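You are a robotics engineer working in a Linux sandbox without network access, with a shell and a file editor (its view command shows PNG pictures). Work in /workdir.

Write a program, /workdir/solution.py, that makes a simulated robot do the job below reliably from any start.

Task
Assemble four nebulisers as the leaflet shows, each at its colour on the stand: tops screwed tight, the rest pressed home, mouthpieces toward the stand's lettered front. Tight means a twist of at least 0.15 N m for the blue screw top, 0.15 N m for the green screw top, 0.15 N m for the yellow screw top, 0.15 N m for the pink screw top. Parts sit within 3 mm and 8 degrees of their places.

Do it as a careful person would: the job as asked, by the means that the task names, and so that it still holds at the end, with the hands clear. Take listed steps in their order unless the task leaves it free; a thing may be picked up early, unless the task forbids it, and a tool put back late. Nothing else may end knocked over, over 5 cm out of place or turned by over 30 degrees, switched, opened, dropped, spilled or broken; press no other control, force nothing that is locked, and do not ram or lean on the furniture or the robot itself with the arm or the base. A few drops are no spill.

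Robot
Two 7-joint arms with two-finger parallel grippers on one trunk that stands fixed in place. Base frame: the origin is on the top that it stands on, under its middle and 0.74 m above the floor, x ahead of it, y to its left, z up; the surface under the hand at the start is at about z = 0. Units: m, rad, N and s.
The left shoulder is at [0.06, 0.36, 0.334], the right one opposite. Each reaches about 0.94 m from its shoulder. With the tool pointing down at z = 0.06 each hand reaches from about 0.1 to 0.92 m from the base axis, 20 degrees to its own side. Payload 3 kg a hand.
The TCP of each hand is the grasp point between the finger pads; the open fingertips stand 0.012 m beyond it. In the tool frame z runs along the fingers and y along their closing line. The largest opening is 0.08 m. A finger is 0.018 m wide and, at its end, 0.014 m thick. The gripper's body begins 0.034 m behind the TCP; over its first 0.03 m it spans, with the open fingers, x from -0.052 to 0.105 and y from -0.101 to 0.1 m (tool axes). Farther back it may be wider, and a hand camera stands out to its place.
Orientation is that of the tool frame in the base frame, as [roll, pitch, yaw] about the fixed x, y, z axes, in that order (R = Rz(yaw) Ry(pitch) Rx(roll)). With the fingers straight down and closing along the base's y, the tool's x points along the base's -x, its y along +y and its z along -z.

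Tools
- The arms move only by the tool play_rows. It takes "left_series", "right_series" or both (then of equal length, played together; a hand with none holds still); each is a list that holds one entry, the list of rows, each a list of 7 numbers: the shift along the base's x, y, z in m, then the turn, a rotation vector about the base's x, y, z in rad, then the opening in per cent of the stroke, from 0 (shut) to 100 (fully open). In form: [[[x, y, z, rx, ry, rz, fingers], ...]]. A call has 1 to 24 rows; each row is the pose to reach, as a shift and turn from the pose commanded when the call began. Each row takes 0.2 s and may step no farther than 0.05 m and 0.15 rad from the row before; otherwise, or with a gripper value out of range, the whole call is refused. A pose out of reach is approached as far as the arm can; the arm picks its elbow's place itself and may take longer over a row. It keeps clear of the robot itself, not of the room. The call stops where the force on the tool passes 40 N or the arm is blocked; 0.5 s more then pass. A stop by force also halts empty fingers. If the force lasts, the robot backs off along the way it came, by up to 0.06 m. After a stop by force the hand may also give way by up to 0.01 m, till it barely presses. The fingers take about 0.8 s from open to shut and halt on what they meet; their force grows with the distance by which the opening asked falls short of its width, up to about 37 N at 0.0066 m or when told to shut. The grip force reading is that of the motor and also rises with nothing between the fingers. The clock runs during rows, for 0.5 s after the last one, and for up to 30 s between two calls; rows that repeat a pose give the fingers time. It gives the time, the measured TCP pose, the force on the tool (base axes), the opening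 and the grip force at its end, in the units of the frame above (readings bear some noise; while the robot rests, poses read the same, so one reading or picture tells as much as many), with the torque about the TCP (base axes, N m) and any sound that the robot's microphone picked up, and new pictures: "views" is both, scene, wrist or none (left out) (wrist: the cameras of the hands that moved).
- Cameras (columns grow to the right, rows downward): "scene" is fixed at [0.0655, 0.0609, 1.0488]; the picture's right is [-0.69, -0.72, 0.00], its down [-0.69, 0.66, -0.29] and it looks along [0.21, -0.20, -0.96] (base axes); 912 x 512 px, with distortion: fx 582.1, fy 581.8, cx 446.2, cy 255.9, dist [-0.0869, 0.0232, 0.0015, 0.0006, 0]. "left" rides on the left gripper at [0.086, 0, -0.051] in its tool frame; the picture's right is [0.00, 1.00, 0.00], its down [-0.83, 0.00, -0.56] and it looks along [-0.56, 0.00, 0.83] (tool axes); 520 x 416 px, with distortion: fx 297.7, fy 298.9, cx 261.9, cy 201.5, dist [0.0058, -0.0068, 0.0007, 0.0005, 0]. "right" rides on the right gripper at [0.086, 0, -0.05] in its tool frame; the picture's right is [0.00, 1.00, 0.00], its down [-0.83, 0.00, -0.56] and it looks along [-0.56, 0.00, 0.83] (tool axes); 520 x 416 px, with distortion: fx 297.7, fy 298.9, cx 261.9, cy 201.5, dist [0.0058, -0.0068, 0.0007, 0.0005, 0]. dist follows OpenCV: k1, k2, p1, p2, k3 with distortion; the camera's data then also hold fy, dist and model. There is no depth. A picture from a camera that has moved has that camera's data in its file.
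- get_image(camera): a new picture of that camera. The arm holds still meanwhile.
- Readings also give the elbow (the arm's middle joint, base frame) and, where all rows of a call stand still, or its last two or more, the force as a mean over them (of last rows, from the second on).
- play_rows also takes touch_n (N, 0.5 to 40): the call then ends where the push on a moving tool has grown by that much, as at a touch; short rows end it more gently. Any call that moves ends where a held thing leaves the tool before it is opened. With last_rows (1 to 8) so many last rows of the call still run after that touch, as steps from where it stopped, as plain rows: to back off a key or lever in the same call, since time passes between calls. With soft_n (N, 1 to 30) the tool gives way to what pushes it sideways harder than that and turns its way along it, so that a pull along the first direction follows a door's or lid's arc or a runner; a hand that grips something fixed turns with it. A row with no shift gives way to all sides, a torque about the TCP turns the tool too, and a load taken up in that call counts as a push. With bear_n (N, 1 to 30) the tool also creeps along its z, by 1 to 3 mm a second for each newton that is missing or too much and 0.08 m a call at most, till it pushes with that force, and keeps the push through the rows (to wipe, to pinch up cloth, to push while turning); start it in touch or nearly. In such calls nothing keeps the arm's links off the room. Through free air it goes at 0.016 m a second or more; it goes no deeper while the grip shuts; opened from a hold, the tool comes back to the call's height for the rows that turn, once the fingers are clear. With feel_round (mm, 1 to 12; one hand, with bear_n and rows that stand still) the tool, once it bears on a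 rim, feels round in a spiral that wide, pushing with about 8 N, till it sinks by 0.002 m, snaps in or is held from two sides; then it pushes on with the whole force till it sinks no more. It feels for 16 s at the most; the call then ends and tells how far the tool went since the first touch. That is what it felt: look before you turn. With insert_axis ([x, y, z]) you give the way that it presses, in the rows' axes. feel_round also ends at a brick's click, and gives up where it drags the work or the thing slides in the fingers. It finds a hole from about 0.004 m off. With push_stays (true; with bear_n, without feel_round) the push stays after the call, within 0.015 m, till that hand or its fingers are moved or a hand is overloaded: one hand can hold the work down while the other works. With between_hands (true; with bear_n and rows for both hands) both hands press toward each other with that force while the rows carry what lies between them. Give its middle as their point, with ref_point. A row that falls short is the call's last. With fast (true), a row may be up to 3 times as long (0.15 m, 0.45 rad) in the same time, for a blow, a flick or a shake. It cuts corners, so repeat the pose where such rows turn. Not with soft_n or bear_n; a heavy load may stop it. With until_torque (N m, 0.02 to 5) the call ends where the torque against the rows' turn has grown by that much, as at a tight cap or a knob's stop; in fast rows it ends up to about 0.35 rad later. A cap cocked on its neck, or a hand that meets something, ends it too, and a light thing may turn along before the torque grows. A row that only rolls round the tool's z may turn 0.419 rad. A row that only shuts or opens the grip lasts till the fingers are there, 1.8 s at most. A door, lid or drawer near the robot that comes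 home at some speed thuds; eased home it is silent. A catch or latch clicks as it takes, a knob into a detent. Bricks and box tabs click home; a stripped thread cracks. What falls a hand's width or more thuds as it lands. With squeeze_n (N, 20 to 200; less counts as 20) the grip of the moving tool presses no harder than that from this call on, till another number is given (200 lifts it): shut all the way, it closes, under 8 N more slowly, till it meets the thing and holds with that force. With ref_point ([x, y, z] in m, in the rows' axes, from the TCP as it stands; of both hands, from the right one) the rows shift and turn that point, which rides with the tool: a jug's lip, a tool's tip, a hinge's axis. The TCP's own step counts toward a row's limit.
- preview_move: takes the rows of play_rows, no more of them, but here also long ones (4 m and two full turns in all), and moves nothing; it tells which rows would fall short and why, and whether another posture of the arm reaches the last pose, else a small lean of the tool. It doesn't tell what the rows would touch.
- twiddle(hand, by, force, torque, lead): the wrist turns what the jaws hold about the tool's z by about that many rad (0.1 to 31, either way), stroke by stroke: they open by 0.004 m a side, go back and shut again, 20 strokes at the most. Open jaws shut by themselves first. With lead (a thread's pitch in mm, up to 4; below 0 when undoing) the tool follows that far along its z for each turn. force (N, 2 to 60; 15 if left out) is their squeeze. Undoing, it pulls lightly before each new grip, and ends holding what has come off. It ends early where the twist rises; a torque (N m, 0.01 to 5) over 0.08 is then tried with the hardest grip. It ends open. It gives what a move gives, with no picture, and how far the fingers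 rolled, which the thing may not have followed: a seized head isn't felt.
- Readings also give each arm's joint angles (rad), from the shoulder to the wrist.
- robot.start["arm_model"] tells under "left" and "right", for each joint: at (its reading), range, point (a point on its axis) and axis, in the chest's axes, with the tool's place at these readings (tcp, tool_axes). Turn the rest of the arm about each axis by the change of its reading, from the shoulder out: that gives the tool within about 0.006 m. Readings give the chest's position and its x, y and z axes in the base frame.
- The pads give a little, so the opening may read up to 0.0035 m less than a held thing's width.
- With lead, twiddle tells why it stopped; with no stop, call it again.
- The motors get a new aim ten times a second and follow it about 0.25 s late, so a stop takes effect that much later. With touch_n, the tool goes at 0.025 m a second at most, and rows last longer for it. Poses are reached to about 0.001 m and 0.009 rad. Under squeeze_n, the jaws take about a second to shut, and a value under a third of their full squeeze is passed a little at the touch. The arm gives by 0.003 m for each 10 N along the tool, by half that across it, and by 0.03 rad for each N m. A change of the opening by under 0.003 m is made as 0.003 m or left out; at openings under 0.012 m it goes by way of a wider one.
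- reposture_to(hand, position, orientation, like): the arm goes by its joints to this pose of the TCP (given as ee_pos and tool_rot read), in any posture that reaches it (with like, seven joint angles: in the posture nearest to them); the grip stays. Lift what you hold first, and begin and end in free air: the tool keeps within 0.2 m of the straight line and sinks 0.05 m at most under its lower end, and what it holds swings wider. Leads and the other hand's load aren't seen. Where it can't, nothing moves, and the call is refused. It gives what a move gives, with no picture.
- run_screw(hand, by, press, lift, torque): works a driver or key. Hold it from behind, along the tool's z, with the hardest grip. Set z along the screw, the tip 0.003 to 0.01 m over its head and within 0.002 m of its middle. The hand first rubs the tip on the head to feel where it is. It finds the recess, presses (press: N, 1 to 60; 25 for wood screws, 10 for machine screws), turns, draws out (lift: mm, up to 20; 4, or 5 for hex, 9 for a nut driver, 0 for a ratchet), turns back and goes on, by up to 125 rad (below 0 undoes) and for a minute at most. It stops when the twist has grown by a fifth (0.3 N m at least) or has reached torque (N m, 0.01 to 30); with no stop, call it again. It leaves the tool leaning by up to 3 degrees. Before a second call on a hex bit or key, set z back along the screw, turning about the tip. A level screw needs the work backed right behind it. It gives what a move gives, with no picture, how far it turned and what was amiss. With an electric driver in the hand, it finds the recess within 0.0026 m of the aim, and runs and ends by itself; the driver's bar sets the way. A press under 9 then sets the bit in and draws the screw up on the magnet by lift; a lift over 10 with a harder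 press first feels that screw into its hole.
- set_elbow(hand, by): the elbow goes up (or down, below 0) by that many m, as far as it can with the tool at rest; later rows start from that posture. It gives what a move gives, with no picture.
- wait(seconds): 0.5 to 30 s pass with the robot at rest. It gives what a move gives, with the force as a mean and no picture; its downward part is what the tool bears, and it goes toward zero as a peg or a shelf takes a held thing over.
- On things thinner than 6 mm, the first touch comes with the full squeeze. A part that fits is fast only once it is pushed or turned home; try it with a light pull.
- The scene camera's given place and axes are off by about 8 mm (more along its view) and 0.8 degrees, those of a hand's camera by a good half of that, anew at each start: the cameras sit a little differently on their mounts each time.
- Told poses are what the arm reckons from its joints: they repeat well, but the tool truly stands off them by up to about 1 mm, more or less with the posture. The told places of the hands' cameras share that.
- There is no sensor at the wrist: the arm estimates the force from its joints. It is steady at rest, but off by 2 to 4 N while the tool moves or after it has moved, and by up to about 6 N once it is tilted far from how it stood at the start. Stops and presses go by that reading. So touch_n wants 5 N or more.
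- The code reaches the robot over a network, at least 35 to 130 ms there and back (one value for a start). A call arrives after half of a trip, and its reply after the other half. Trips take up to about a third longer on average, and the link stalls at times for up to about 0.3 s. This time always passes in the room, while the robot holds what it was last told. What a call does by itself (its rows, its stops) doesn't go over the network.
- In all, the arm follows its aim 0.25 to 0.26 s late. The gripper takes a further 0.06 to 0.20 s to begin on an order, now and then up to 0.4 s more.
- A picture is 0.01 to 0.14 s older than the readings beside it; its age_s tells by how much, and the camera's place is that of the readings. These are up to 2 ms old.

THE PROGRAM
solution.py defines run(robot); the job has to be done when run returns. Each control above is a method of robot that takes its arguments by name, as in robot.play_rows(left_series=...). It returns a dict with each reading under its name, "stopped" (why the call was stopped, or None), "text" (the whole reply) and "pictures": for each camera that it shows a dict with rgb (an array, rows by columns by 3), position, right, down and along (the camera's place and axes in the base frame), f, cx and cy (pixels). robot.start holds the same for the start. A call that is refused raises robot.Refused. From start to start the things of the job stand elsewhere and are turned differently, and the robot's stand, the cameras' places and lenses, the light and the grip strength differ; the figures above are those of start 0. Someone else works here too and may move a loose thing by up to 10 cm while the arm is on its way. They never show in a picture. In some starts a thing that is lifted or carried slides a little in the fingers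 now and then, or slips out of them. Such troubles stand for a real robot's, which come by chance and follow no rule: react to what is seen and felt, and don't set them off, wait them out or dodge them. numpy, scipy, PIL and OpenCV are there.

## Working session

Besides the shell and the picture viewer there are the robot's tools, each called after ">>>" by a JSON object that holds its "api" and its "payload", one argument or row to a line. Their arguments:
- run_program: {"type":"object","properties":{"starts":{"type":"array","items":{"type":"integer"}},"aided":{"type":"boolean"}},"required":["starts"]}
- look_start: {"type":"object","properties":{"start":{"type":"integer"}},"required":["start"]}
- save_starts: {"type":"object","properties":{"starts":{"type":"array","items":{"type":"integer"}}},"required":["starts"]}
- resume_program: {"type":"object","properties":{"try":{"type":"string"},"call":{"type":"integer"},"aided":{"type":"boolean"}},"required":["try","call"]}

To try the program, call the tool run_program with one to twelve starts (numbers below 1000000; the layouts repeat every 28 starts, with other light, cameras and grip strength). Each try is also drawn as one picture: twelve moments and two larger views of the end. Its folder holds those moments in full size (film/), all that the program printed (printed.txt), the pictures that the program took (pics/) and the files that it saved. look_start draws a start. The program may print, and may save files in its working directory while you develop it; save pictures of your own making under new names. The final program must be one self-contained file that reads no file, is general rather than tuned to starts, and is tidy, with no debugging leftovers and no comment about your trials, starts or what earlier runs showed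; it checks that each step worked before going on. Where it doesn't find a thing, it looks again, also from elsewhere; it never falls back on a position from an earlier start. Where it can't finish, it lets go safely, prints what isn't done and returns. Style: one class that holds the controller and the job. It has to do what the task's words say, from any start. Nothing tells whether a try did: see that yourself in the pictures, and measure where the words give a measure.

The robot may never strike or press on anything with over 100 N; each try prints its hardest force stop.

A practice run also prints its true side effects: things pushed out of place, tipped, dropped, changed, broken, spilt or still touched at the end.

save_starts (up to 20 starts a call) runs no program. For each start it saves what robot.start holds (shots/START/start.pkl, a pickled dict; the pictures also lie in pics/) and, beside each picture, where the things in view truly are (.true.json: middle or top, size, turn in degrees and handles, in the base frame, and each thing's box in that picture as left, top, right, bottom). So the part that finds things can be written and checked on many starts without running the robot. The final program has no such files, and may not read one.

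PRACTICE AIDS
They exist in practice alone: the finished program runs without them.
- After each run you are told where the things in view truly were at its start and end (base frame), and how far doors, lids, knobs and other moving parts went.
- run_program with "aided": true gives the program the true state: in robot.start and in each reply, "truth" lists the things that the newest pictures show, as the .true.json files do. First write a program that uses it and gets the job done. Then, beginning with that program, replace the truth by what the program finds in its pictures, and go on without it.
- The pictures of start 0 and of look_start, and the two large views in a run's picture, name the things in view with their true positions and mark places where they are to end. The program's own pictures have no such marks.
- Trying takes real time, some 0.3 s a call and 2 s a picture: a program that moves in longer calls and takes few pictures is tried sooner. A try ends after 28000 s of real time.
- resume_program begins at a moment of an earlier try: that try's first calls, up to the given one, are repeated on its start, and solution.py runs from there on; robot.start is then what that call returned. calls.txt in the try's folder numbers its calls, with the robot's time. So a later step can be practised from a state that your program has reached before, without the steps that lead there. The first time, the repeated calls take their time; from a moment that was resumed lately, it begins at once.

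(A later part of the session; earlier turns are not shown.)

```bash
cd /workdir; sed -n 861,1290p solution.py
```

```text
            step = np.nansum(step, 0) / (np.isfinite(step).sum(0) + 0.2) * ~self.on_slab(GRID, 0.03)
            steps.append(np.roll(step, -side * half, axis=1))
        *corners, edge = [ndimage.maximum_filter(step, (9, 3)) for step in steps]
        ahead = (GRID[..., 0] > 0.35) & (abs(GRID[..., 1]) < 0.3)
        score = np.minimum(np.minimum(*corners), ndimage.percentile_filter(edge, 15, (1, 2 * half))) * ahead
        if score.max() > 0.14:
            row, column = np.unravel_index(score.argmax(), score.shape)
            nearer = min(step[row - 4:row + 5, column].argmax() for step in steps[:2]) + row - 4
            self.furnish(GRID[nearer, 0, 0] - 4 * CELL, GRID[0, column, 1], 0.015)

    def open_cells(self):
        """The cells of the grid that neither the robot nor the leaflet takes up."""
        x, y = GRID[..., 0], GRID[..., 1]
        free = length(GRID) > 0.07
        for shoulder in SHOULDER.values():
            free &= np.hypot(np.maximum(0, x - shoulder[0]), y - shoulder[1]) > 0.09
        return free & ((x < self.bay.x + 0.01) | (abs(y - self.bay.y) > LEAFLET_WIDTH / 2 + self.bay.doubt))

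    def find_clutter(self, views):
        """Find the trays' rims, coloured things that are no parts, and level places."""
        free = self.open_cells()
        known = [self.hidden(view) for view in views]
        slopes = [abs(self.slope(view)) / (view.signals["white"] + 40) for view in views]
        rough = self.consensus(views, [np.minimum(1, slope / 0.5) + gone for slope, gone in zip(slopes, known)], 0.01)
        rims = np.zeros(rough.shape, np.uint8)
        lines = cv2.HoughLinesP(((rough > 0.5) & free).astype(np.uint8), 1, np.pi / 360, 30, None, 40, 6)
        for line in [] if lines is None else lines[:, 0].tolist():
            cv2.line(rims, line[:2], line[2:], 1)
        found = [balls(GRID[rims > 0] + 0.011 * UP, 0.001)[::2]]
        tinted = [(abs(view.tint) > 0.22) + gone for view, gone in zip(views, known)]
        heap = free
        for height in (0.01, 0.028, 0.045):
            heap = ndimage.binary_opening(heap & (self.consensus(views, tinted, height) > 0.6), np.ones((7, 7)))
            found.append(balls(GRID[::4, ::4][heap[::4, ::4]] + height * UP, 0.005))
        self.clutter = np.vstack(found)
        plain = [(slope < 0.2) & (abs(view.tint) < 0.09) for view, slope in zip(views, slopes)]
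        plain = ndimage.binary_closing(self.consensus(views, plain, 0.002) > 0.62) & (rims == 0) & free
        self.level = ndimage.distance_transform_edt(plain) * CELL > 0.028

    @staticmethod
    def slope(view):
        return cv2.Sobel(view.signals["white"], -1, 1, 0) + 1j * cv2.Sobel(view.signals["white"], -1, 0, 1)

    def grain(self, view):
        """The colourless edges of a view, as complex numbers that turn twice as fast as the edges do."""
        slope = self.slope(view)
        return slope ** 2 / (abs(slope) ** 2 + 400) * (abs(view.tint) < 0.15)

    def rings(self, view, radius, height):
        """How much each pixel of a view from above looks like the middle of a colourless ring."""
        grain = self.grain(view)
        radius *= view.focus[0] / (view.at[2] - height)
        steps = np.arange(-int(radius) - 2, int(radius) + 3)
        spokes = steps + 1j * steps[:, None]
        ring = np.exp(-(abs(spokes) - radius) ** 2)
        ring = ring / ring.sum() * np.exp(2j * np.angle(spokes))
        return cv2.dilate(cv2.filter2D(grain.real, -1, ring.real) + cv2.filter2D(grain.imag, -1, ring.imag), None)

    def rods(self, view):
        """How much each pixel of a view from above looks like the middle of a lying cone, and not like a rim."""
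        grain, steps, scores = self.grain(view), np.arange(-40, 41) * view.at[2] / view.focus[0], []
        for heading in np.exp(-1j * YAWS[:12]):
            spots = (steps + 1j * steps[:, None]) * heading
            along, across = abs(spots.real), abs(spots.imag)
            lines = np.exp(-((across - 0.007) / 0.0015) ** 2)
            sides, onward = lines * (along < 0.014), lines * (abs(along - 0.033) < 0.009)
            ends = np.exp(-((along - 0.0195) / 0.002) ** 2) * (across < 0.005)
            lengthwise = -(grain * heading ** 2).real
            scores.append(cv2.filter2D(lengthwise, -1, sides / sides.sum() - 0.6 * ends / ends.sum())
                          - cv2.filter2D(np.maximum(lengthwise, 0), -1, onward / onward.sum()))
        return cv2.dilate(np.max(scores, axis=0), None)

    def candidates(self, views, colour, fallen):
        """The places where parts of a colour may stand, or lie if fallen."""
        def seen(images, height):
            return self.consensus(views, [image + self.hidden(view) for view, image in zip(views, images)], height)

        free = self.open_cells()
        if colour != "white":
            score = seen([view.masks[colour] for view in views], 0.016)
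            return self.peaks(ndimage.gaussian_filter(score, 2) * free, 0.4, 8, 0.025)
        if fallen:
            rods = [self.rods(view) for view in views]
            score = np.where(self.on_slab(GRID), seen(rods, SLAB_TOP + 0.009), seen(rods, 0.011))
            return self.peaks(score * free, 0.5, 6, 0.015)
        score = sum(seen([self.rings(view, radius, height) for view in views], height)
                    for radius, height in ((0.0063, 0.038), (0.0107, 0.004)))
        return self.peaks(score * free, 0.5, 10, 0.015)

    def on_slab(self, points, margin=0.0):
        return (abs((points - self.stand.p) @ self.stand.R)[..., :2] < SLAB_HALF + margin).all(-1)

    def ground(self, spot):
        """The spot on the stand's slab, or else between the table's top and a tray's floor."""
        return np.append(spot[:2], SLAB_TOP if self.on_slab(spot) else 0.75 * TRAY_FLOOR)

    def headings(self, views, part, spot):
        """A part turned to each heading round a spot, and shifted so as to cover its colour if it has one."""
        turns, shifts = turn("z", YAWS), np.tile(spot, (len(YAWS), 1))
        if part.colour != "white":
            near = spot + lattice((-0.012, 0.012, 7), (-0.012, 0.012, 7), (0, 0, 1))
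            points = ((skin_of(part)[::5, :3] - spot) @ turns.swapaxes(1, 2))[:, None] + near[:, None]
            cover = sum(self.sample(view.masks[part.colour].astype(np.float32), self.project(view, points)).mean(-1)
                        for view in views)
            shifts = near[cover.argmax(1)]
        return [moved(part, shift + R @ (part.p - spot), R @ part.R) for shift, R in zip(shifts, turns)]

    def guesses(self, views, kind, colour, spot, fallen):
        """The best fit of a part at a spot, upright or in its other ways of resting."""
        spot = self.ground(spot)
        views = [view for view in views if self.in_sight(view, spot[None], self.project(view, spot[None]), 8)[0]]
        views = sorted(views, key=lambda view: length(view.at - spot))[:5]
        if len(views) < 2:
            return []
        fits = []
        for tilt, roll in np.radians(RESTS[kind]) if fallen else [(0, 0)]:
            part = resting(kind, colour, spot, turn("y", tilt) @ turn("z", roll))
            turning = kind == "mouthpiece" or np.sin(tilt) > 0.1
            if turning:
                starts = [(start, 0.006) for start in self.headings(views, part, spot)]
            else:
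                starts = ([(moved(part, part.p + 0.005 * side, part.R), 0.008) for side in CIRCLE[::8]]
                          + [(moved(part, part.p + by * UP, part.R), 0.003) for by in (-0.003, 0.001)])
            fits += [self.fit(views[:3], start, [0.01, 0.01, 0.001, 0, 0, 0.5 * turning], reach, rounds=4)
                     for start, reach in starts]
        play = [0.005, 0.005, 0.003, 0.2 * fallen, 0.2 * fallen, 0.2 * (fallen or kind == "mouthpiece")]
        for keep, reach, others in ((3 + 2 * fallen, 0.003 + 0.003 * fallen, ()), (1, 0.003, self.things())):
            fits = [self.fit(views, guess, play, reach, others, shake=SHAKE)
                    for guess in sorted(fits, key=lambda guess: -guess.score)[:keep]]
        best = fits[0]
        sunk = spot[2] - skin_of(best)[:, 2].min()
        best.p = best.p + sunk * UP
        return [best] if abs(sunk) < 0.008 else []

    def sort_ends(self, views, part):
        """Turn a cup round if its mouth, dark between a bright nozzle and rim, shows where its foot was thought."""
        axis, tall, evidence = part.R[:, 2], 2 * MIDDLES["cup"][2], 0
        rings = np.multiply.outer([0.0008, 0.007, 0.011, 0.016], CIRCLE @ part.R.T).reshape(-1, 3)
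        for view, (end, side) in product(views, ((part.p, -1), (part.p + tall * axis, 1))):
            facing = side * axis @ (view.at - end) / length(view.at - end)
            pixels = self.project(view, end + rings)
            if facing > 0.15 and self.in_sight(view, end + rings, pixels).all():
                nozzle, *inside, rim = np.log(self.sample(view.signals["white"], pixels) + 5).reshape(4, -1)
                evidence += side * facing * (nozzle.mean() + np.median(rim) - 2 * np.percentile(inside, 25) - 0.8)
        if part.kind == "cup" and evidence < -0.1:
            part.p, part.R = part.p + tall * axis, part.R @ turn("x", np.pi)

    def missing(self):
        """Kinds and colours of the parts that are neither seated nor found."""
        wanted = [(kind, "white" if kind == "cone" else colour) for kind, colour in STEPS
                  if (kind, colour) not in self.seated]
        for part in self.parts:
            if (part.kind, part.colour) in wanted:
                wanted.remove((part.kind, part.colour))
        return wanted

    def sightings(self, views, every, colour, fallen):
        """Fits of the missing parts of a colour, wherever the views from above suggest one."""
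        kinds, fits = sorted({kind for kind, own in self.missing() if own == colour}), []
        for spot, kind in product(self.candidates(views, colour, fallen) if kinds else [], kinds):
            fits += self.guesses(every, kind, colour, spot, False)
            fits += self.guesses(every, kind, colour, spot, True) if fallen else []
        due = self.place_of(*STEPS[len(self.seated)])
        if fallen and colour == due.colour and due.kind in kinds:
            twisted = due.kind == "mouthpiece"
            for R in turn("z", YAWS[::2] if twisted else [0]):
                play = [0.002, 0.002, 0.006, 0.1, 0.1, 0.3 * twisted]
                fit = self.fit(every, moved(due, due.p, R @ due.R), play, 0.008, self.things(), shake=SHAKE)
                fits += [fit] if fit.p[2] > due.p[2] - 0.004 else []
        return fits

    def claim(self, views, every, colours, fallen, doubts):
        """Note the missing parts of some colours that show well, and doubtful spots; tell whether a part showed."""
        fits = [fit for colour in colours for fit in self.sightings(views, every, colour, fallen)]
        known, limit = len(self.parts), len(doubts) + 2 + sum(colour in colours for _, colour in self.missing())
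        for fit in sorted(fits, key=lambda fit: -fit.score):
            middle = middle_of(fit)
            taken = (fit.score > (0.5 if fallen else 0.6) and (fit.kind, fit.colour) in self.missing()
                     and all(length(middle - middle_of(part)) > 0.02 for part in self.parts))
            if taken:
                self.sort_ends(every, fit)
                self.parts.append(fit)
            unsure = fit.score > 0.3 if fallen else taken and fit.score < 0.66
            if unsure and len(doubts) < limit and all(length(middle - spot) > 0.04 for spot in doubts):
                doubts.append(middle)
        return len(self.parts) > known

    def find_parts(self, views, close=()):
        """Find the loose parts anew, first those that stand; return the spots that want a closer look."""
        self.parts, doubts, every = [], [], [*views, *close]
        for colours in (COLOURS, ["white"]):
            self.claim(views, every, colours, False, doubts)
            # A part that has been found may have hidden one of its colour beside it.
            if self.claim(views, every, colours, True, doubts):
                self.claim(views, every, colours, True, doubts)
        return doubts

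    # ---- Looking round ----

    @staticmethod
    def aim(target, distance, yaw, pitch=0.0):
        """The pose in which a hand's camera faces a target; a pitch of zero looks straight down."""
        R = tool(yaw, CAMERA_LEAN - pitch)
        return target - R @ (distance * turn("y", -CAMERA_LEAN)[:, 2] + CAMERA_AT), R

    def visit(self, hand, poses):
        """A list of the view from the handiest of the poses, or an empty one."""
        room = self.room()
        ways = [self.chain(hand, [pose], room) for pose in poses if self.hand_gap(*pose, STROKE, room) > 0.015]
        for _, q in sorted(ways, key=lambda way: way[0])[:3]:
            if q is not None and self.travel(hand, q):
                return [self.look(hand)]
        return []

    def hands(self):
        """Both hands, the one that isn't resting first."""
        return sorted(SIDE, key=lambda hand: -length(self.joints(hand) - self.rest[hand]))

    def inspect(self, target, distance=0.22, hands=None, heading=0.0):
        """Views of a point from three sides, by the nearer hand if it can."""
        views = []
        for hand in hands or sorted(SIDE, key=lambda hand: length(target - SHOULDER[hand])):
            for away, pitch in ((distance, 0.08 / distance), (distance, -0.3), (1.4 * distance, 0.8)):
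                for side in heading + YAWS[::8]:
                    if len(views) < 3:
                        views += self.visit(hand, [self.aim(target, away, side + by, pitch)
                                                   for by in (0, 0.3, -0.3, 0.6, -0.6)])
        return views

    def survey(self, shift, height):
        """Views of the whole table from above."""
        views = []
        for hand in self.hands():
            self.fingers(hand, STROKE)
            for x, y in ((0.3, 0.02), (0.42, 0.22), (0.38, 0.46), (0.22, 0.48), (0.22, 0.22)):
                target = np.array([x + shift[0], (y + shift[1]) * SIDE[hand] - 0.05, 0])
                views += self.visit(hand, [self.aim(target, height, yaw) for yaw in YAWS[::2]])
        return views

    def calibrate(self, hand, views):
        """Calibrate a hand's camera on the stand's labels, seen from all round."""
        views = [view for view in views if view.hand == hand]
        heading = rotvec(self.stand.R)[2]
        for yaw in heading + YAWS[::6]:
            views += self.visit(hand, [(self.stand.p + 0.11 * UP, tool(yaw + by)) for by in (0.3, -0.3, 0)])
        for yaw in heading + YAWS[6::12]:
            views += self.visit(hand, [self.aim(self.stand.p, 0.22, yaw + by) for by in (0, -0.5, 0.5)])
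        for reach in (0.014, 0.002):
            stand = self.fit(views, self.stand, STAND_PLAY, reach, rounds=8, shake=SHAKE, lens=True)
            self.stand = moved(stand, np.append(stand.p[:2], SLAB_TOP), stand.R)
        if self.stand.score < 0.85:
            self.lens[hand] = np.zeros(10)
            raise RuntimeError("the stand's labels don't agree between the views")

    def regain_stand(self, hand):
        """Find the stand again from farther off."""
        views = self.inspect(self.stand.p, 0.38, [hand])
        stand = self.find_stand(views)
        if stand is None:
            raise RuntimeError("the stand is not to be seen")
        self.stand = self.fit(views, stand, STAND_PLAY, 0.006)

    def take_stock(self):
        """Find the stand and the parts, looking again from elsewhere for what is missing."""
        views, close = [], []
        for shift, height, heading in (((0, 0), 0.36, 0), ((-0.07, 0.12), 0.32, 0.7), ((0.05, -0.1), 0.3, 1.4)):
            views += self.survey(shift, height)
            stand = self.find_stand(views)
            if stand is None:
                continue
            self.stand = stand
            self.find_leaflet(views)
            for hand in self.hands():
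                if not self.lens[hand].any():
                    self.calibrate(hand, views)
            self.stand = self.fit(views, self.stand, STAND_PLAY, 0.006)
            doubts = self.find_parts(views, close)
            self.find_clutter(views)
            if doubts:
                close += [view for spot in doubts for view in self.inspect(spot, heading=heading)]
                self.find_parts(views, close)
                self.find_clutter(views)
            self.stale = False
            if not self.missing() and self.bay.doubt < 0.1:
                return
        if self.stale:
            raise RuntimeError("the stand is not to be seen")

    # ---- Choosing how to take and put a part ----

    def dislike(self, hand, p, R):
        """The cost of a pose for being like those that have been tried in this step."""
        return sum(3 for own, at, axes in self.shunned
                   if own == hand and length(at - p) < 0.1 and np.trace(axes.T @ R) > 2.8)

    def handiest(self, hand, options, room, start=None):
        """Of the options (a pose each, with its opening, rise, retreat and cost), the cheapest that is clear."""
        for option in options:
            wrist = option.p - WRIST_TO_TCP[2] * option.R[:, 2] - SHOULDER[hand]
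            strain = max(0, 0.3 - length(wrist[:2]), length(wrist) - 0.66)
            option.cost += 15 * strain + self.dislike(hand, option.p, option.R)
        best, tries = None, 0
        for option in sorted(options, key=lambda option: option.cost):
            least = best.cost if best else np.inf
            if tries == 50 or least < option.cost + 0.8:
                break
            gap = self.hand_gap(option.p, option.R, option.opening, room)
            option.cost += 4 * max(0, 1 - gap / 0.006) ** 2
            poses = [(option.p + share * option.rise * UP, option.R) for share in (1, 0.5, 0)]
            between = [0.012 * UP, 0.028 * UP] + [-share * option.retreat * option.R[:, 2] for share in (0.4, 1)]
            if (gap > 0.0007 and option.cost + 0.8 < least and self.hand_gap(*poses[0], option.opening, room) > 0.004
                    and all(self.hand_gap(option.p + by, option.R, option.opening, room) > 0 for by in between)):
                tries += 1
                cost, option.q = self.chain(hand, poses, room, start)
                option.cost += cost
                if option.cost < least:
                    best = option
        return best

    @staticmethod
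    def takes(part, lean, askew):
        """Groups of poses in which a hand that leans so can take a part; one grip to a group.

        askew turns the grip on a standing mouthpiece; a lying part is then taken by its ends.
        """
        axis = part.R[:, 2]
        if tilt_of(part) < 0.3:
            height, width = GRIPS[part.kind]
            if part.kind != "mouthpiece":
                # A hand that leans far may also take it with the fingertips alone.
                holds = [(0, 0)] + [(0.005, 0.005)] * (lean > 0.7) + [(0.002, 0.007)] * (lean > 1)
                return [[Record(p=part.p + (height - lower) * axis - back * R[:, 2], R=R, width=width)
                         for R in part.R @ tool(YAWS, lean)] for lower, back in holds]
            # Askew, the pads keep behind the spout so that they meet the round base.
            return [[Record(p=part.p + part.R @ [0, 0.012 * abs(by), height - 0.009 * abs(by)], width=width,
                            R=part.R @ tool(yaw + by, lean))] for yaw in YAWS[6::12] for by in {askew, -askew}]
        groups = []
        heading = np.arctan2(axis[1], axis[0])
        fingertip = 0.012 * np.cos(lean) + 0.009 * abs(np.sin(lean))
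        grips = [(part.p + height * axis, width, heading) for height, width in FALLEN_GRIPS[part.kind]]
        if askew:
            grips = [(middle_of(part) + aside * np.cross(axis, UP), 2 * MIDDLES[part.kind][2], heading + askew)
                     for aside in (0, 0.005, -0.005)]
        for (point, width, yaw), depth in product(grips, (0.009, 0.005, 0.002)):
            if point[2] - depth > skin_of(part)[:, 2].min() + 0.0015:
                groups += [[Record(p=point + (fingertip - depth) * UP, R=tool(yaw, lean), width=width) for yaw in yaws]
                           for yaws in ([[yaw], [yaw + np.pi]] if axis[2] > -0.95 else [YAWS])]
        return groups

    def way(self, part, leans, goals, askew=0.0):
        """The handiest way to take a part and to put it at one of the goals, or None.

        goals gives, for the part as it is held, the poses at which it may be put.
        """
        room, others = self.room(), self.room(without=part)
        best = None
        for lean in leans:
            awkward = 8 * (abs(lean) - abs(leans[0])) * (leans[0] == 0)
            if best and best.cost < awkward + 3:
                break
            for hand in SIDE:
                for group in self.takes(part, lean, askew):
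                    for take in group:
                        take.opening, take.rise, take.retreat, take.cost = take.width + 0.012, 0.07, 0, awkward
                    take = self.handiest(hand, group, room)
                    if take and (not best or take.cost + 1 < best.cost):
                        held = moved(part, (part.p - take.p) @ take.R, take.R.T @ part.R)
                        held.hand, held.width, held.lean, held.fallen = hand, take.width, lean, tilt_of(part) > 0.3
                        put = self.put(held, goals, others, take.q)
                        if put and (not best or take.cost + put.cost < best.cost):
                            best = Record(part=part, held=held, take=take, put=put, goals=goals,
                                          cost=take.cost + put.cost)
        return best

    @staticmethod
    def holding(held, goal):
        """The hand's pose that brings the held part to a goal."""
        R = goal.R @ held.R.T
        return goal.p - R @ held.p, R

    def put(self, held, goals, room, start):
        options = []
        for goal, rise, cost in goals(held):
            p, R = self.holding(held, goal)
            options.append(Record(p=p, R=R, opening=held.width + 0.008, rise=rise, retreat=RETREAT, cost=cost))
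        return self.handiest(held.hand, options, room, start)

    def seat_goals(self, kind, colour, held):
        """The poses of a part that rests on its place, with the rise that clears all the stacks."""
        place = self.place_of(kind, colour)
        tallest = max([MOUTHS[kind]] + [skin_of(self.place_of(*step))[:, 2].max() for step in self.seated])
        p = place.p + (THREAD if kind == "top" else 0.001) * UP
        return [(moved(place, p, place.R @ turn("z", yaw)), tallest + 0.018 - p[2], 0)
                for yaw in ([0] if kind == "mouthpiece" and not held.fallen else YAWS)]

    def places(self, without=None):
        """Level spots with room round them, also when the nebulisers stand, and headings; the roomiest first."""
        room = np.vstack([self.room(without)] + [skin_of(self.place_of("top", colour)) for colour in COLOURS])
        room = room[room[:, 2] < 0.1]
        spots = GRID[::8, ::8][self.level[::8, ::8]]
        spots = spots[(abs(spots[:, 0] - 0.32) < 0.16) & (abs(spots[:, 1] - self.bay.y) < TABLE_HALF - 0.03)]
        rating = []
        for spot in spots:
            apart = length(room[:, :2] - spot[:2]) - room[:, 3]
            reach = min(length(spot[:2] - shoulder[:2]) for shoulder in SHOULDER.values())
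            rating.append(min(0.12, apart[room[:, 2] > 0.02].min()) + 0.3 * min(0.06, apart.min())
                          + 0.5 * min(0, reach - 0.32) if apart.min() > 0.022 and reach > 0.26 else -1)
        chosen = []
        for i in np.argsort(rating)[::-1]:
            if rating[i] > 0.02 and len(chosen) < 12 and all(length(spots[i] - spot) > 0.06 for spot in chosen):
                chosen.append(spots[i])
        return [(spot, heading) for spot in chosen for heading in YAWS[::2]]

    def hemmed_in(self, part):
        """Whether a mouthpiece stands where the nebulisers will keep a hand from coming straight down on it."""
        if part.kind != "mouthpiece" or tilt_of(part) > 0.3 or self.on_slab(part.p):
            return False
        stacks = np.vstack([skin_of(self.place_of("valve", colour)) for colour in COLOURS])
        return all(self.hand_gap(take.p, take.R, take.width + 0.012, stacks) < 0.006
                   for take, in self.takes(part, 0, 0))

    def table_goals(self, places, tilts, held):
        """The poses of a held part set down at the places (spot and heading), tipped to one of the tilts."""
        axis = tool(0, held.lean) @ held.R[:, 2]
        tipped = np.arctan2(axis[0], axis[2])
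        holds = [(np.pi * (side < 0), held.lean + np.angle(np.exp(1j * (side * tilt - tipped))), cost)
                 for tilt, cost in tilts for side in (1, -1) if side * tipped >= 0 or abs(tipped) > 2.6]
        if abs(axis[1]) > 0.7:
            # Held by its ends, a part can only be laid down again.
            holds = [(np.copysign(np.pi / 2, axis[1]), lean, 0) for lean in {0, held.lean}]
```

```bash
cd /workdir; sed -n 1291,1712p solution.py
```

```text
        goals = []
        for (aside, lean, cost), (i, (spot, heading)) in product(holds, enumerate(places)):
            if abs(lean) < 1.2:
                goal = resting(held.kind, held.colour, spot, tool(heading - aside, lean) @ held.R)
                goals.append((goal, 0.06, cost + i / 60 + 6 * self.hemmed_in(goal)))
        return goals

    def way_round(self, part):
        """A way to make a part easier to take: stand it up, lay it down or shift it."""
        tilt, room, places = tilt_of(part), self.room(without=part), self.places()
        if tilt < 0.3:
            goals = partial(self.table_goals, places, [(0, 0)])
            return next(filter(None, (self.way(part, GENTLE, goals, askew) for askew in (0, 0.25, 0.45))), None)
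        up = tilt < 2.6 and self.way(part, STEEP, partial(self.table_goals, self.places(part), standing(part.kind)))
        if up and up.cost < 14:
            return up
        # A part is laid down only where a hand can lean far enough to stand it up.
        leaning = partial(Record, opening=0.06, rise=0.07, retreat=0, cost=0)
        places = [(spot, heading) for spot, heading in places if any(
            self.handiest(hand, [leaning(p=spot + 0.025 * UP, R=tool(heading, 0.85))], room) for hand in SIDE)]
        lying = np.radians(RESTS[part.kind][0][0])
        tilts = [(lying + by, 9 * by) for by in (0, 0.2, 0.4, 0.7)] + ([(tilt, 5)] if tilt < 2.6 else [])
        goals = partial(self.table_goals, places, tilts)
        down = [self.way(part, GENTLE if tilt < 2.6 else STEEP, goals)]
        if tilt < 2.05 and part.kind not in ENDS.values() and not (down[0] and down[0].cost < 9):
            down.append(self.way(part, GENTLE, goals, np.pi / 2))
        for way in filter(None, down):
            way.cost += 12
        return min(filter(None, [up, *down]), key=lambda way: way.cost, default=None)

    def best_way(self, part, goals):
        """The best way on with a part: to its goals, or round about, or else by moving a neighbour off."""
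        if tilt_of(part) < 0.3:
            direct = self.way(part, STRAIGHT, goals)
            ways = [direct] if direct and direct.take.cost < 8.5 else [direct, self.way_round(part)]
            way = min(filter(None, ways), key=lambda way: way.take.cost - (way is direct), default=None)
        else:
            way = self.way_round(part)
            direct = None if way and way.cost < 14 else self.way(part, STEEP, goals)
            way = min(filter(None, (way, direct)), key=lambda way: way.cost + 4 * (way is direct), default=None)
        if way and way.take.cost < 20:
            return way
        near = [other for other in self.parts if 0 < length(middle_of(other) - middle_of(part)) < 0.11]
        near.sort(key=lambda other: length(middle_of(other) - middle_of(part)))
        return next(filter(None, map(self.way_round, near)), way)

    # ---- Handling ----

    def reach(self, hand, p, R=None, within=0.0007):
        if not self.move(hand, p, R, within):
            raise RuntimeError("a pose is out of reach")

    def go(self, hand, q):
        if not self.travel(hand, q):
            raise RuntimeError("there is no clear way for the arm")

    def feel(self, hand, rise, touch=9, stride=0.002):
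        """Go slowly up or down until something resists; tell whether it did."""
        return bool(self.play(hand, rise * UP, stride=stride, still=0, touch_n=touch))

    def rise(self, hand, height):
        self.move(hand, self.pose(hand)[0] + height * UP, within=0.01)

    def glances(self, hand):
        """Views from either side of where a hand stands, and from farther back if it leans."""
        (p, R), room, views = self.pose(hand), self.room(), []
        back = -0.06 * R[:, 2] * [1, 1, 0]
        for side in (1, -1):
            aside = 0.035 * side * R[:, 1]
            clear = (at for at in (p + back + aside, p + back, p + aside)
                     if self.hand_gap(at, R, self.width(hand), room) > 0.008
                     and np.isfinite(self.chain(hand, [(p, R), (at, R)], room)[0]))
            self.move(hand, next(clear, p), R)
            views.append(self.look(hand))
        self.move(hand, p, R)
        return views

    def refit(self, views, part, reach):
        """Follow a part in close views; tell how far its foot or its tip was off."""
        fallen, others = tilt_of(part) > 0.05, self.things(part)
        tipping = 0.05 * (fallen or part.p[2] > 0.03)
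        play = [0.01, 0.01, 0.002, tipping, tipping, 0.2 * (fallen or part.kind == "mouthpiece")]
        seen = self.fit(views, part, play, reach, others, swell=0.6)
        if seen.score < 0.55:
            tipped = self.fit(views, part, [0.01, 0.01, 0.004, 0.2, 0.2, play[5]], 0.01, others, rounds=9, swell=0.6)
            seen = tipped if tipped.score > seen.score + 0.2 else seen
        last = self.fit(views[-1:], seen, [0.001] * 3 + [0] * 3, 0.002, others, swell=1)
        if (last if last.seen > 20 else seen).score < 0.4:
            raise RuntimeError("a part is not where it was")
        self.sort_ends(views, seen)
        off = max(length(seen.p - part.p + height * (seen.R - part.R)[:, 2]) for height in (0, 0.04))
        part.p, part.R = seen.p, seen.R
        return off

    def in_hand(self, view):
        """The held part as a view shows it."""
        twist = 0.02 * (self.held.kind == "mouthpiece" or abs(self.held.lean) > 0.1)
        play = [0.0005, 0.0003, 0.003, 0.003, 0.02, twist]
        return self.fit([view], view.held[0], play, 0.007, [self.stand], axes=view.R, rounds=9)

    def has_slid(self, view):
        """Make sure that the part is still held; tell whether it has slid, and follow it if so."""
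        held = self.held
        if abs(self.width(held.hand) - held.width) > 0.005 + 0.1 * held.width:
            raise RuntimeError("the fingers don't hold the part as they should")
        seen = self.in_hand(view)
        before, now = (self.project(view, skin_of(part)[:, :3]) for part in (view.held[0], seen))
        slid = seen.score > 0.5 and length(now - before).max() > 5
        if slid:
            held.p, held.R, view.held = (seen.p - view.p) @ view.R, view.R.T @ seen.R, [seen]
        return slid

    def grip(self, way):
        """Look closely at a part and take hold of it; return False if the way has to be planned anew."""
        part, held, take, hand = way.part, way.held, way.take, way.held.hand
        self.shunned.append((hand, take.p, take.R))
        self.fingers(hand, take.opening)
        if not self.travel(hand, take.q):
            return False
        views = self.glances(hand)
        for reach, within in ((0.01, 0.002), (0.003, 0.0005)):
            if self.refit(views, part, reach) > 0.005:
                self.shunned.pop()
                return False
            p, R = self.holding(held, part)
            above = max(0.01, skin_of(part)[:, 2].max() + 0.022 - p[2])
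            if not self.move(hand, p + above * UP, turn("z", rotvec(R @ take.R.T)[2]) @ take.R, within):
                return False
            views += [self.look(hand)] if len(views) == 2 else []
        if self.feel(hand, -above, 12, 0.003):
            raise RuntimeError("the fingers met something on the way down")
        self.fingers(hand, 0)
        if abs(self.width(hand) - held.width) > 0.004 + 0.1 * held.width * held.fallen:
            self.fingers(hand, take.opening)
            raise RuntimeError("the fingers missed the part")
        p, R = self.pose(hand)
        foot, axis = (part.p - p) @ R, part.R[:, 2] @ R
        # Closing, the fingers bring the part's axis into the plane midway between them, or square to it.
        between = axis * ([0, 1, 0] if abs(axis[1]) > 0.7 else [1, 0, 1])
        between /= length(between)
        held.p = (foot - axis * (foot @ axis)) * [1, 0, 1] + between * (foot @ axis)
        held.R = spin(np.cross(axis, between)) @ R.T @ part.R
        self.parts = [other for other in self.parts if other is not part]
        self.held = held
        return True

    def carry(self, goals):
        """Take the held part over the handiest of the goals; return the way to put it there, and a view."""
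        hand = self.held.hand
        for _ in range(5):
            put = self.put(self.held, goals, self.room(), self.joints(hand))
            if put is None:
                break
            if self.travel(hand, put.q):
                view = self.look(hand)
                if self.has_slid(view):
                    continue
                self.shunned.append((hand, put.p, put.R))
                return put, view
            self.shunned.append((hand, put.p, put.R))
        raise RuntimeError("there is nowhere to put the part")

    def let_go(self, part):
        """Open a little so that the part settles, then as far as it takes to back away along the fingers."""
        hand, self.held = self.held.hand, None
        self.parts.append(part)
        self.opening[hand] = self.width(hand) + 0.004
        self.play(hand, still=4)
        (p, R), room = self.pose(hand), self.room()
        way_out = np.linspace(p, p - RETREAT * R[:, 2], 6)
        self.fingers(hand, max(np.linspace(self.width(hand) + 0.005, STROKE, 8), key=lambda opening: min(
            0.004, *(self.hand_gap(at, R, opening, room) for at in way_out)) - 0.02 * opening))
        self.move(hand, way_out[-1], within=0.01, stride=0.012)

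    def set_down(self, goals):
        """Put the held part on the table and see how it stands."""
        hand = self.held.hand
        put, _ = self.carry(goals)
        self.reach(hand, put.p + 0.025 * UP, put.R, 0.002)
        self.feel(hand, -0.036, 6, 0.0015)
        part = self.carried()
        if tilt_of(part) < SETTLES[part.kind] + 0.15:
            toward = righted(part.R)
            rim = SKINS[part.kind][skin_of(part)[:, 2].argmin(), :3]
            part.p, part.R = part.p + (part.R - toward) @ rim, toward
        part.p[2] += self.ground(part.p)[2] - skin_of(part)[:, 2].min()
        self.let_go(part)
        self.refit([self.look(hand)], part, 0.008)

    def put_aside(self):
        """Set the held part down, upright if that can be done."""
        self.held.width = self.width(self.held.hand)
        tilts = standing(self.held.kind) + [(tilt_of(self.carried()), 12), (np.pi / 2, 15)]
        self.set_down(partial(self.table_goals, self.places(), tilts))

    # ---- Assembling ----

    def sight_stand(self, views, reach):
        """Follow the stand in close views; tell whether it is where it was."""
        level = moved(self.stand, np.append(self.stand.p[:2], SLAB_TOP), self.stand.R)
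        stand = self.fit(views, level, [0.005, 0.005, 0.001, 0, 0, 0.03], reach, self.parts)
        if stand.score > 0.45:
            self.stand = stand
        return stand.score > 0.45

    def sight_place(self, views, kind, colour):
        """A part's place as the nebuliser under it shows it."""
        stack = Record(**{**vars(self.stand), "colour": colour})
        return self.place_of(kind, colour, self.fit(views, stack, [0.001, 0.001, 0.0003, 0, 0, 0], 0.002, self.parts))

    def line_up(self, kind, colour, views):
        """Bring the held part over its place, just above the tip that it goes over."""
        place = self.sight_place(views, kind, colour)
        if kind != "mouthpiece" or self.held.fallen:
            place.R = righted(self.carried().R)
        place.p[2] += MOUTHS[kind] - SEATS[kind] + 0.005
        self.reach(self.held.hand, *self.holding(self.held, place), 0.0004 if len(views) > 1 else 0.002)

    def proud(self, kind):
        """How far the held part is above its seat."""
        return self.carried().p[2] - SEATS[kind] - self.stand.p[2] + SLAB_TOP

    def insert(self, kind):
        """Lower the held part onto its place, feeling for it if need be; tell whether it went on."""
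        hand = self.held.hand
        slack = 0.0075
        self.sounds = ""
        self.feel(hand, -self.proud(kind) - 0.005)
        if self.proud(kind) > slack:
            self.play(hand, still=5, bear_n=10, feel_round=3, insert_axis=[0, 0, -1])
            if self.proud(kind) < MOUTHS[kind] - SEATS[kind] - 0.002:
                self.feel(hand, -self.proud(kind) - 0.005)
        return self.proud(kind) < slack

    def relax(self, hand):
        """Take back most of the push that a press leaves in the arm."""
        self.play(hand, GIVE * max(0, self.now[hand + "_contact_force"][2] - 4) * UP)

    def resists(self, hand):
        """Whether the held part withstands a light pull."""
        before = self.pose(hand)[0][2]
        self.play(hand, 0.0035 * UP, stride=0.001, still=2)
        fast = self.pose(hand)[0][2] - before < 0.0014
        self.play(hand, -0.0035 * UP)
        return fast

    def press(self, hand):
        """Press the held part down until it snaps home, harder if need be; tell whether it is fast."""
        if "snap" not in self.sounds:
            self.play(hand, still=12, bear_n=29, soft_n=4, insert_axis=[0, 0, -1])
            self.relax(hand)
        if "snap" not in self.sounds:
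            self.feel(hand, -0.014, 32, 0.0006)
            self.relax(hand)
        return "snap" in self.sounds or self.resists(hand)

    def set_on(self, kind, colour):
        """Carry the held part to its place and put it on; press it home unless it is held from the side."""
        hand = self.held.hand
        for _ in range(5):
            put, view = self.carry(partial(self.seat_goals, kind, colour))
            before = self.place_of(kind, colour).p
            if not self.sight_stand([view], 0.008):
                self.regain_stand(hand)
            elif length(self.place_of(kind, colour).p - before) < 0.006:
                self.line_up(kind, colour, [view])
                views = [view, self.look(hand)]
                self.has_slid(views[1])
                if self.sight_stand(views[1:], 0.003) and self.sight_stand(views, 0.003):
                    self.line_up(kind, colour, views)
                    if self.insert(kind) and (kind in ("cone", "top") or self.held.fallen or self.press(hand)):
                        return
                self.rise(hand, put.p[2] + put.rise - self.pose(hand)[0][2])
        raise RuntimeError("the part would not go on")

    def tighten(self, top):
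        """Screw a top down by its skirt; tell whether the twist was reached."""
        room = self.room(without=top)
        height, width = SKIRT_GRIP
        p, ways = top.p + height * UP, []
        for yaw in YAWS:
            sweep = [(p - THREAD * UP, tool(yaw - by)) for by in (0, 0.4, 0.8, 1.2)]
            if min(self.hand_gap(*pose, width + 0.022, room) for pose in sweep) > 0.001:
                for change, hand in enumerate(self.hands()):
                    cost, q = self.chain(hand, [(p + 0.05 * UP, tool(yaw)), sweep[0], sweep[-1]], room)
                    ways.append((cost + change + self.dislike(hand, p, tool(yaw)), q, hand, yaw))
        cost, q, hand, yaw = min(ways, key=lambda way: way[0], default=[np.inf] * 4)
        if not np.isfinite(cost):
            raise RuntimeError("a top is out of reach for screwing")
        self.shunned.append((hand, p, tool(yaw)))
        self.fingers(hand, width + 0.014)
        self.go(hand, q)
        self.refit(self.glances(hand), top, 0.005)
        p = top.p + height * top.R[:, 2]
        self.reach(hand, p + 0.02 * UP, tool(yaw))
        if self.feel(hand, -0.02, 12, 0.003):
            raise RuntimeError("the fingers met something on the way down")
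        for _ in range(14):
            stopped = self.call("twiddle", hand=hand, by=1.0, force=20, torque=TWIST, lead=1000 * THREAD)
            self.opening[hand] = self.width(hand)
            if stopped:
                break
            p[2] = max(self.pose(hand)[0][2], SEATS["top"] + height - 0.001)
            self.reach(hand, p, tool(yaw))
        self.rise(hand, 0.06)
        return "torque asked for" in (stopped or "")

    def judge(self, kind, colour, part):
        """Look at a part that has been put on its place, and count its step as done if it sits right."""
        hand = self.hands()[0]
        near = length(self.pose(hand)[0] - part.p) < 0.12
        views = [self.look(hand)] if near else self.inspect(middle_of(part))
        if not (views and self.sight_stand(views, 0.005)):
            raise RuntimeError("the stand is not where it was")
        place = self.sight_place(views, kind, colour)
        play = [0.001, 0.001, 0.004, 0.05, 0.05, 0.2 * (kind == "mouthpiece")]
        seen = self.fit(views, place, play, 0.005, self.things(part), swell=1)
        off = seen.p - place.p
        if seen.score < 0.35 or length(off[:2]) > 0.003 or off[2] > 0.003 or length(rotvec(seen.R @ place.R.T)) > 0.13:
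            self.fast.discard((kind, colour))
            raise RuntimeError("the part doesn't sit right")
        self.parts = [other for other in self.parts if other is not part]
        self.seated.append((kind, colour))

    def advance(self, kind, colour):
        """Do the next thing that a step needs: make its part handy, put it on, screw it down or check it."""
        place = self.place_of(kind, colour)
        part = min((part for part in self.parts if (part.kind, part.colour) == (kind, place.colour)),
                   key=lambda part: length(part.p - place.p) + tilt_of(part), default=None)
        if part is None:
            raise RuntimeError("the part is not to be seen")
        placed = length(part.p - place.p) < 0.009 and tilt_of(part) < 0.2
        if placed and ((kind, colour) in self.fast or (kind == "top" and self.tighten(part))):
            self.fast.add((kind, colour))
            self.judge(kind, colour, part)
            return
        self.fast.discard((kind, colour))
        goals = partial(self.seat_goals, kind, colour)
        way = self.best_way(part, goals)
        if not way:
            raise RuntimeError("the part is out of reach")
        if not self.grip(way):
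            return
        if not (placed and way.part is part and self.resists(way.held.hand)):
            self.rise(way.held.hand, way.take.rise)
            if way.goals is not goals:
                self.set_down(way.goals)
                return
            self.set_on(kind, colour)
        if kind == "top" or way.held.fallen:
            self.let_go(self.carried())
        else:
            self.fast.add((kind, colour))
            self.let_go(self.place_of(kind, colour))

    # ---- The job ----

    def prepare(self):
        """Move a part that will be hard to take once the nebulisers have grown; tell whether one was tackled."""
        for part in self.parts if self.chores > 0 else []:
            way = (0.3 < tilt_of(part) < 2.05 or self.hemmed_in(part)) and self.way_round(part)
            if way:
                self.chores -= 1
                if self.grip(way):
                    self.rise(way.held.hand, way.take.rise)
                    self.set_down(way.goals)
                return True
        return False

    def wake(self):
        """Lift both hands and draw them back from the wall."""
        for hand in SIDE:
            x, y, z = self.pose(hand)[0]
            self.move(hand, np.array([min(x, 0.38), y, max(z, 0.34)]), within=0.01)

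    def withdraw(self):
        """After a mishap: lift the hand clear, and see whether it still holds its part."""
        hand = self.hands()[0]
        self.stale = True
        with suppress(RuntimeError):
            self.play(hand, max(0, 0.17 - self.pose(hand)[0][2]) * UP, stride=0.02, still=4)
        if self.held and self.width(self.held.hand) < 0.004:
            self.held = None

    def do_step(self, kind, colour):
        """Keep at a step until it is done or patience runs out; tell whether it is done."""
        self.shunned, self.bumps = [], np.zeros((0, 4))
        patience, prepared = 36, False
        while (kind, colour) not in self.seated and patience > 0:
            patience -= 1
            try:
                if self.held:
                    self.put_aside()
                if self.stale:
                    self.take_stock()
                prepared = prepared or not self.prepare()
                if prepared:
                    self.advance(kind, colour)
            except (RuntimeError, self.robot.Refused) as trouble:
                print(f"{colour} {kind}: {trouble}")
                patience -= 2
                self.withdraw()
        return (kind, colour) in self.seated

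    def work(self):
        with suppress(RuntimeError):
            self.wake()
        for step in STEPS:
            if not self.do_step(*step):
                print("not done:", ", ".join(f"{colour} {kind}" for kind, colour in STEPS[len(self.seated):]))
                break
        with suppress(RuntimeError):
            if self.held:
                self.feel(self.held.hand, -self.pose(self.held.hand)[0][2], 6)
                self.let_go(self.carried())
        for hand in self.hands():
            with suppress(RuntimeError):
                self.travel(hand, self.rest[hand])


def run(robot):
    Nebulisers(robot).work()
```

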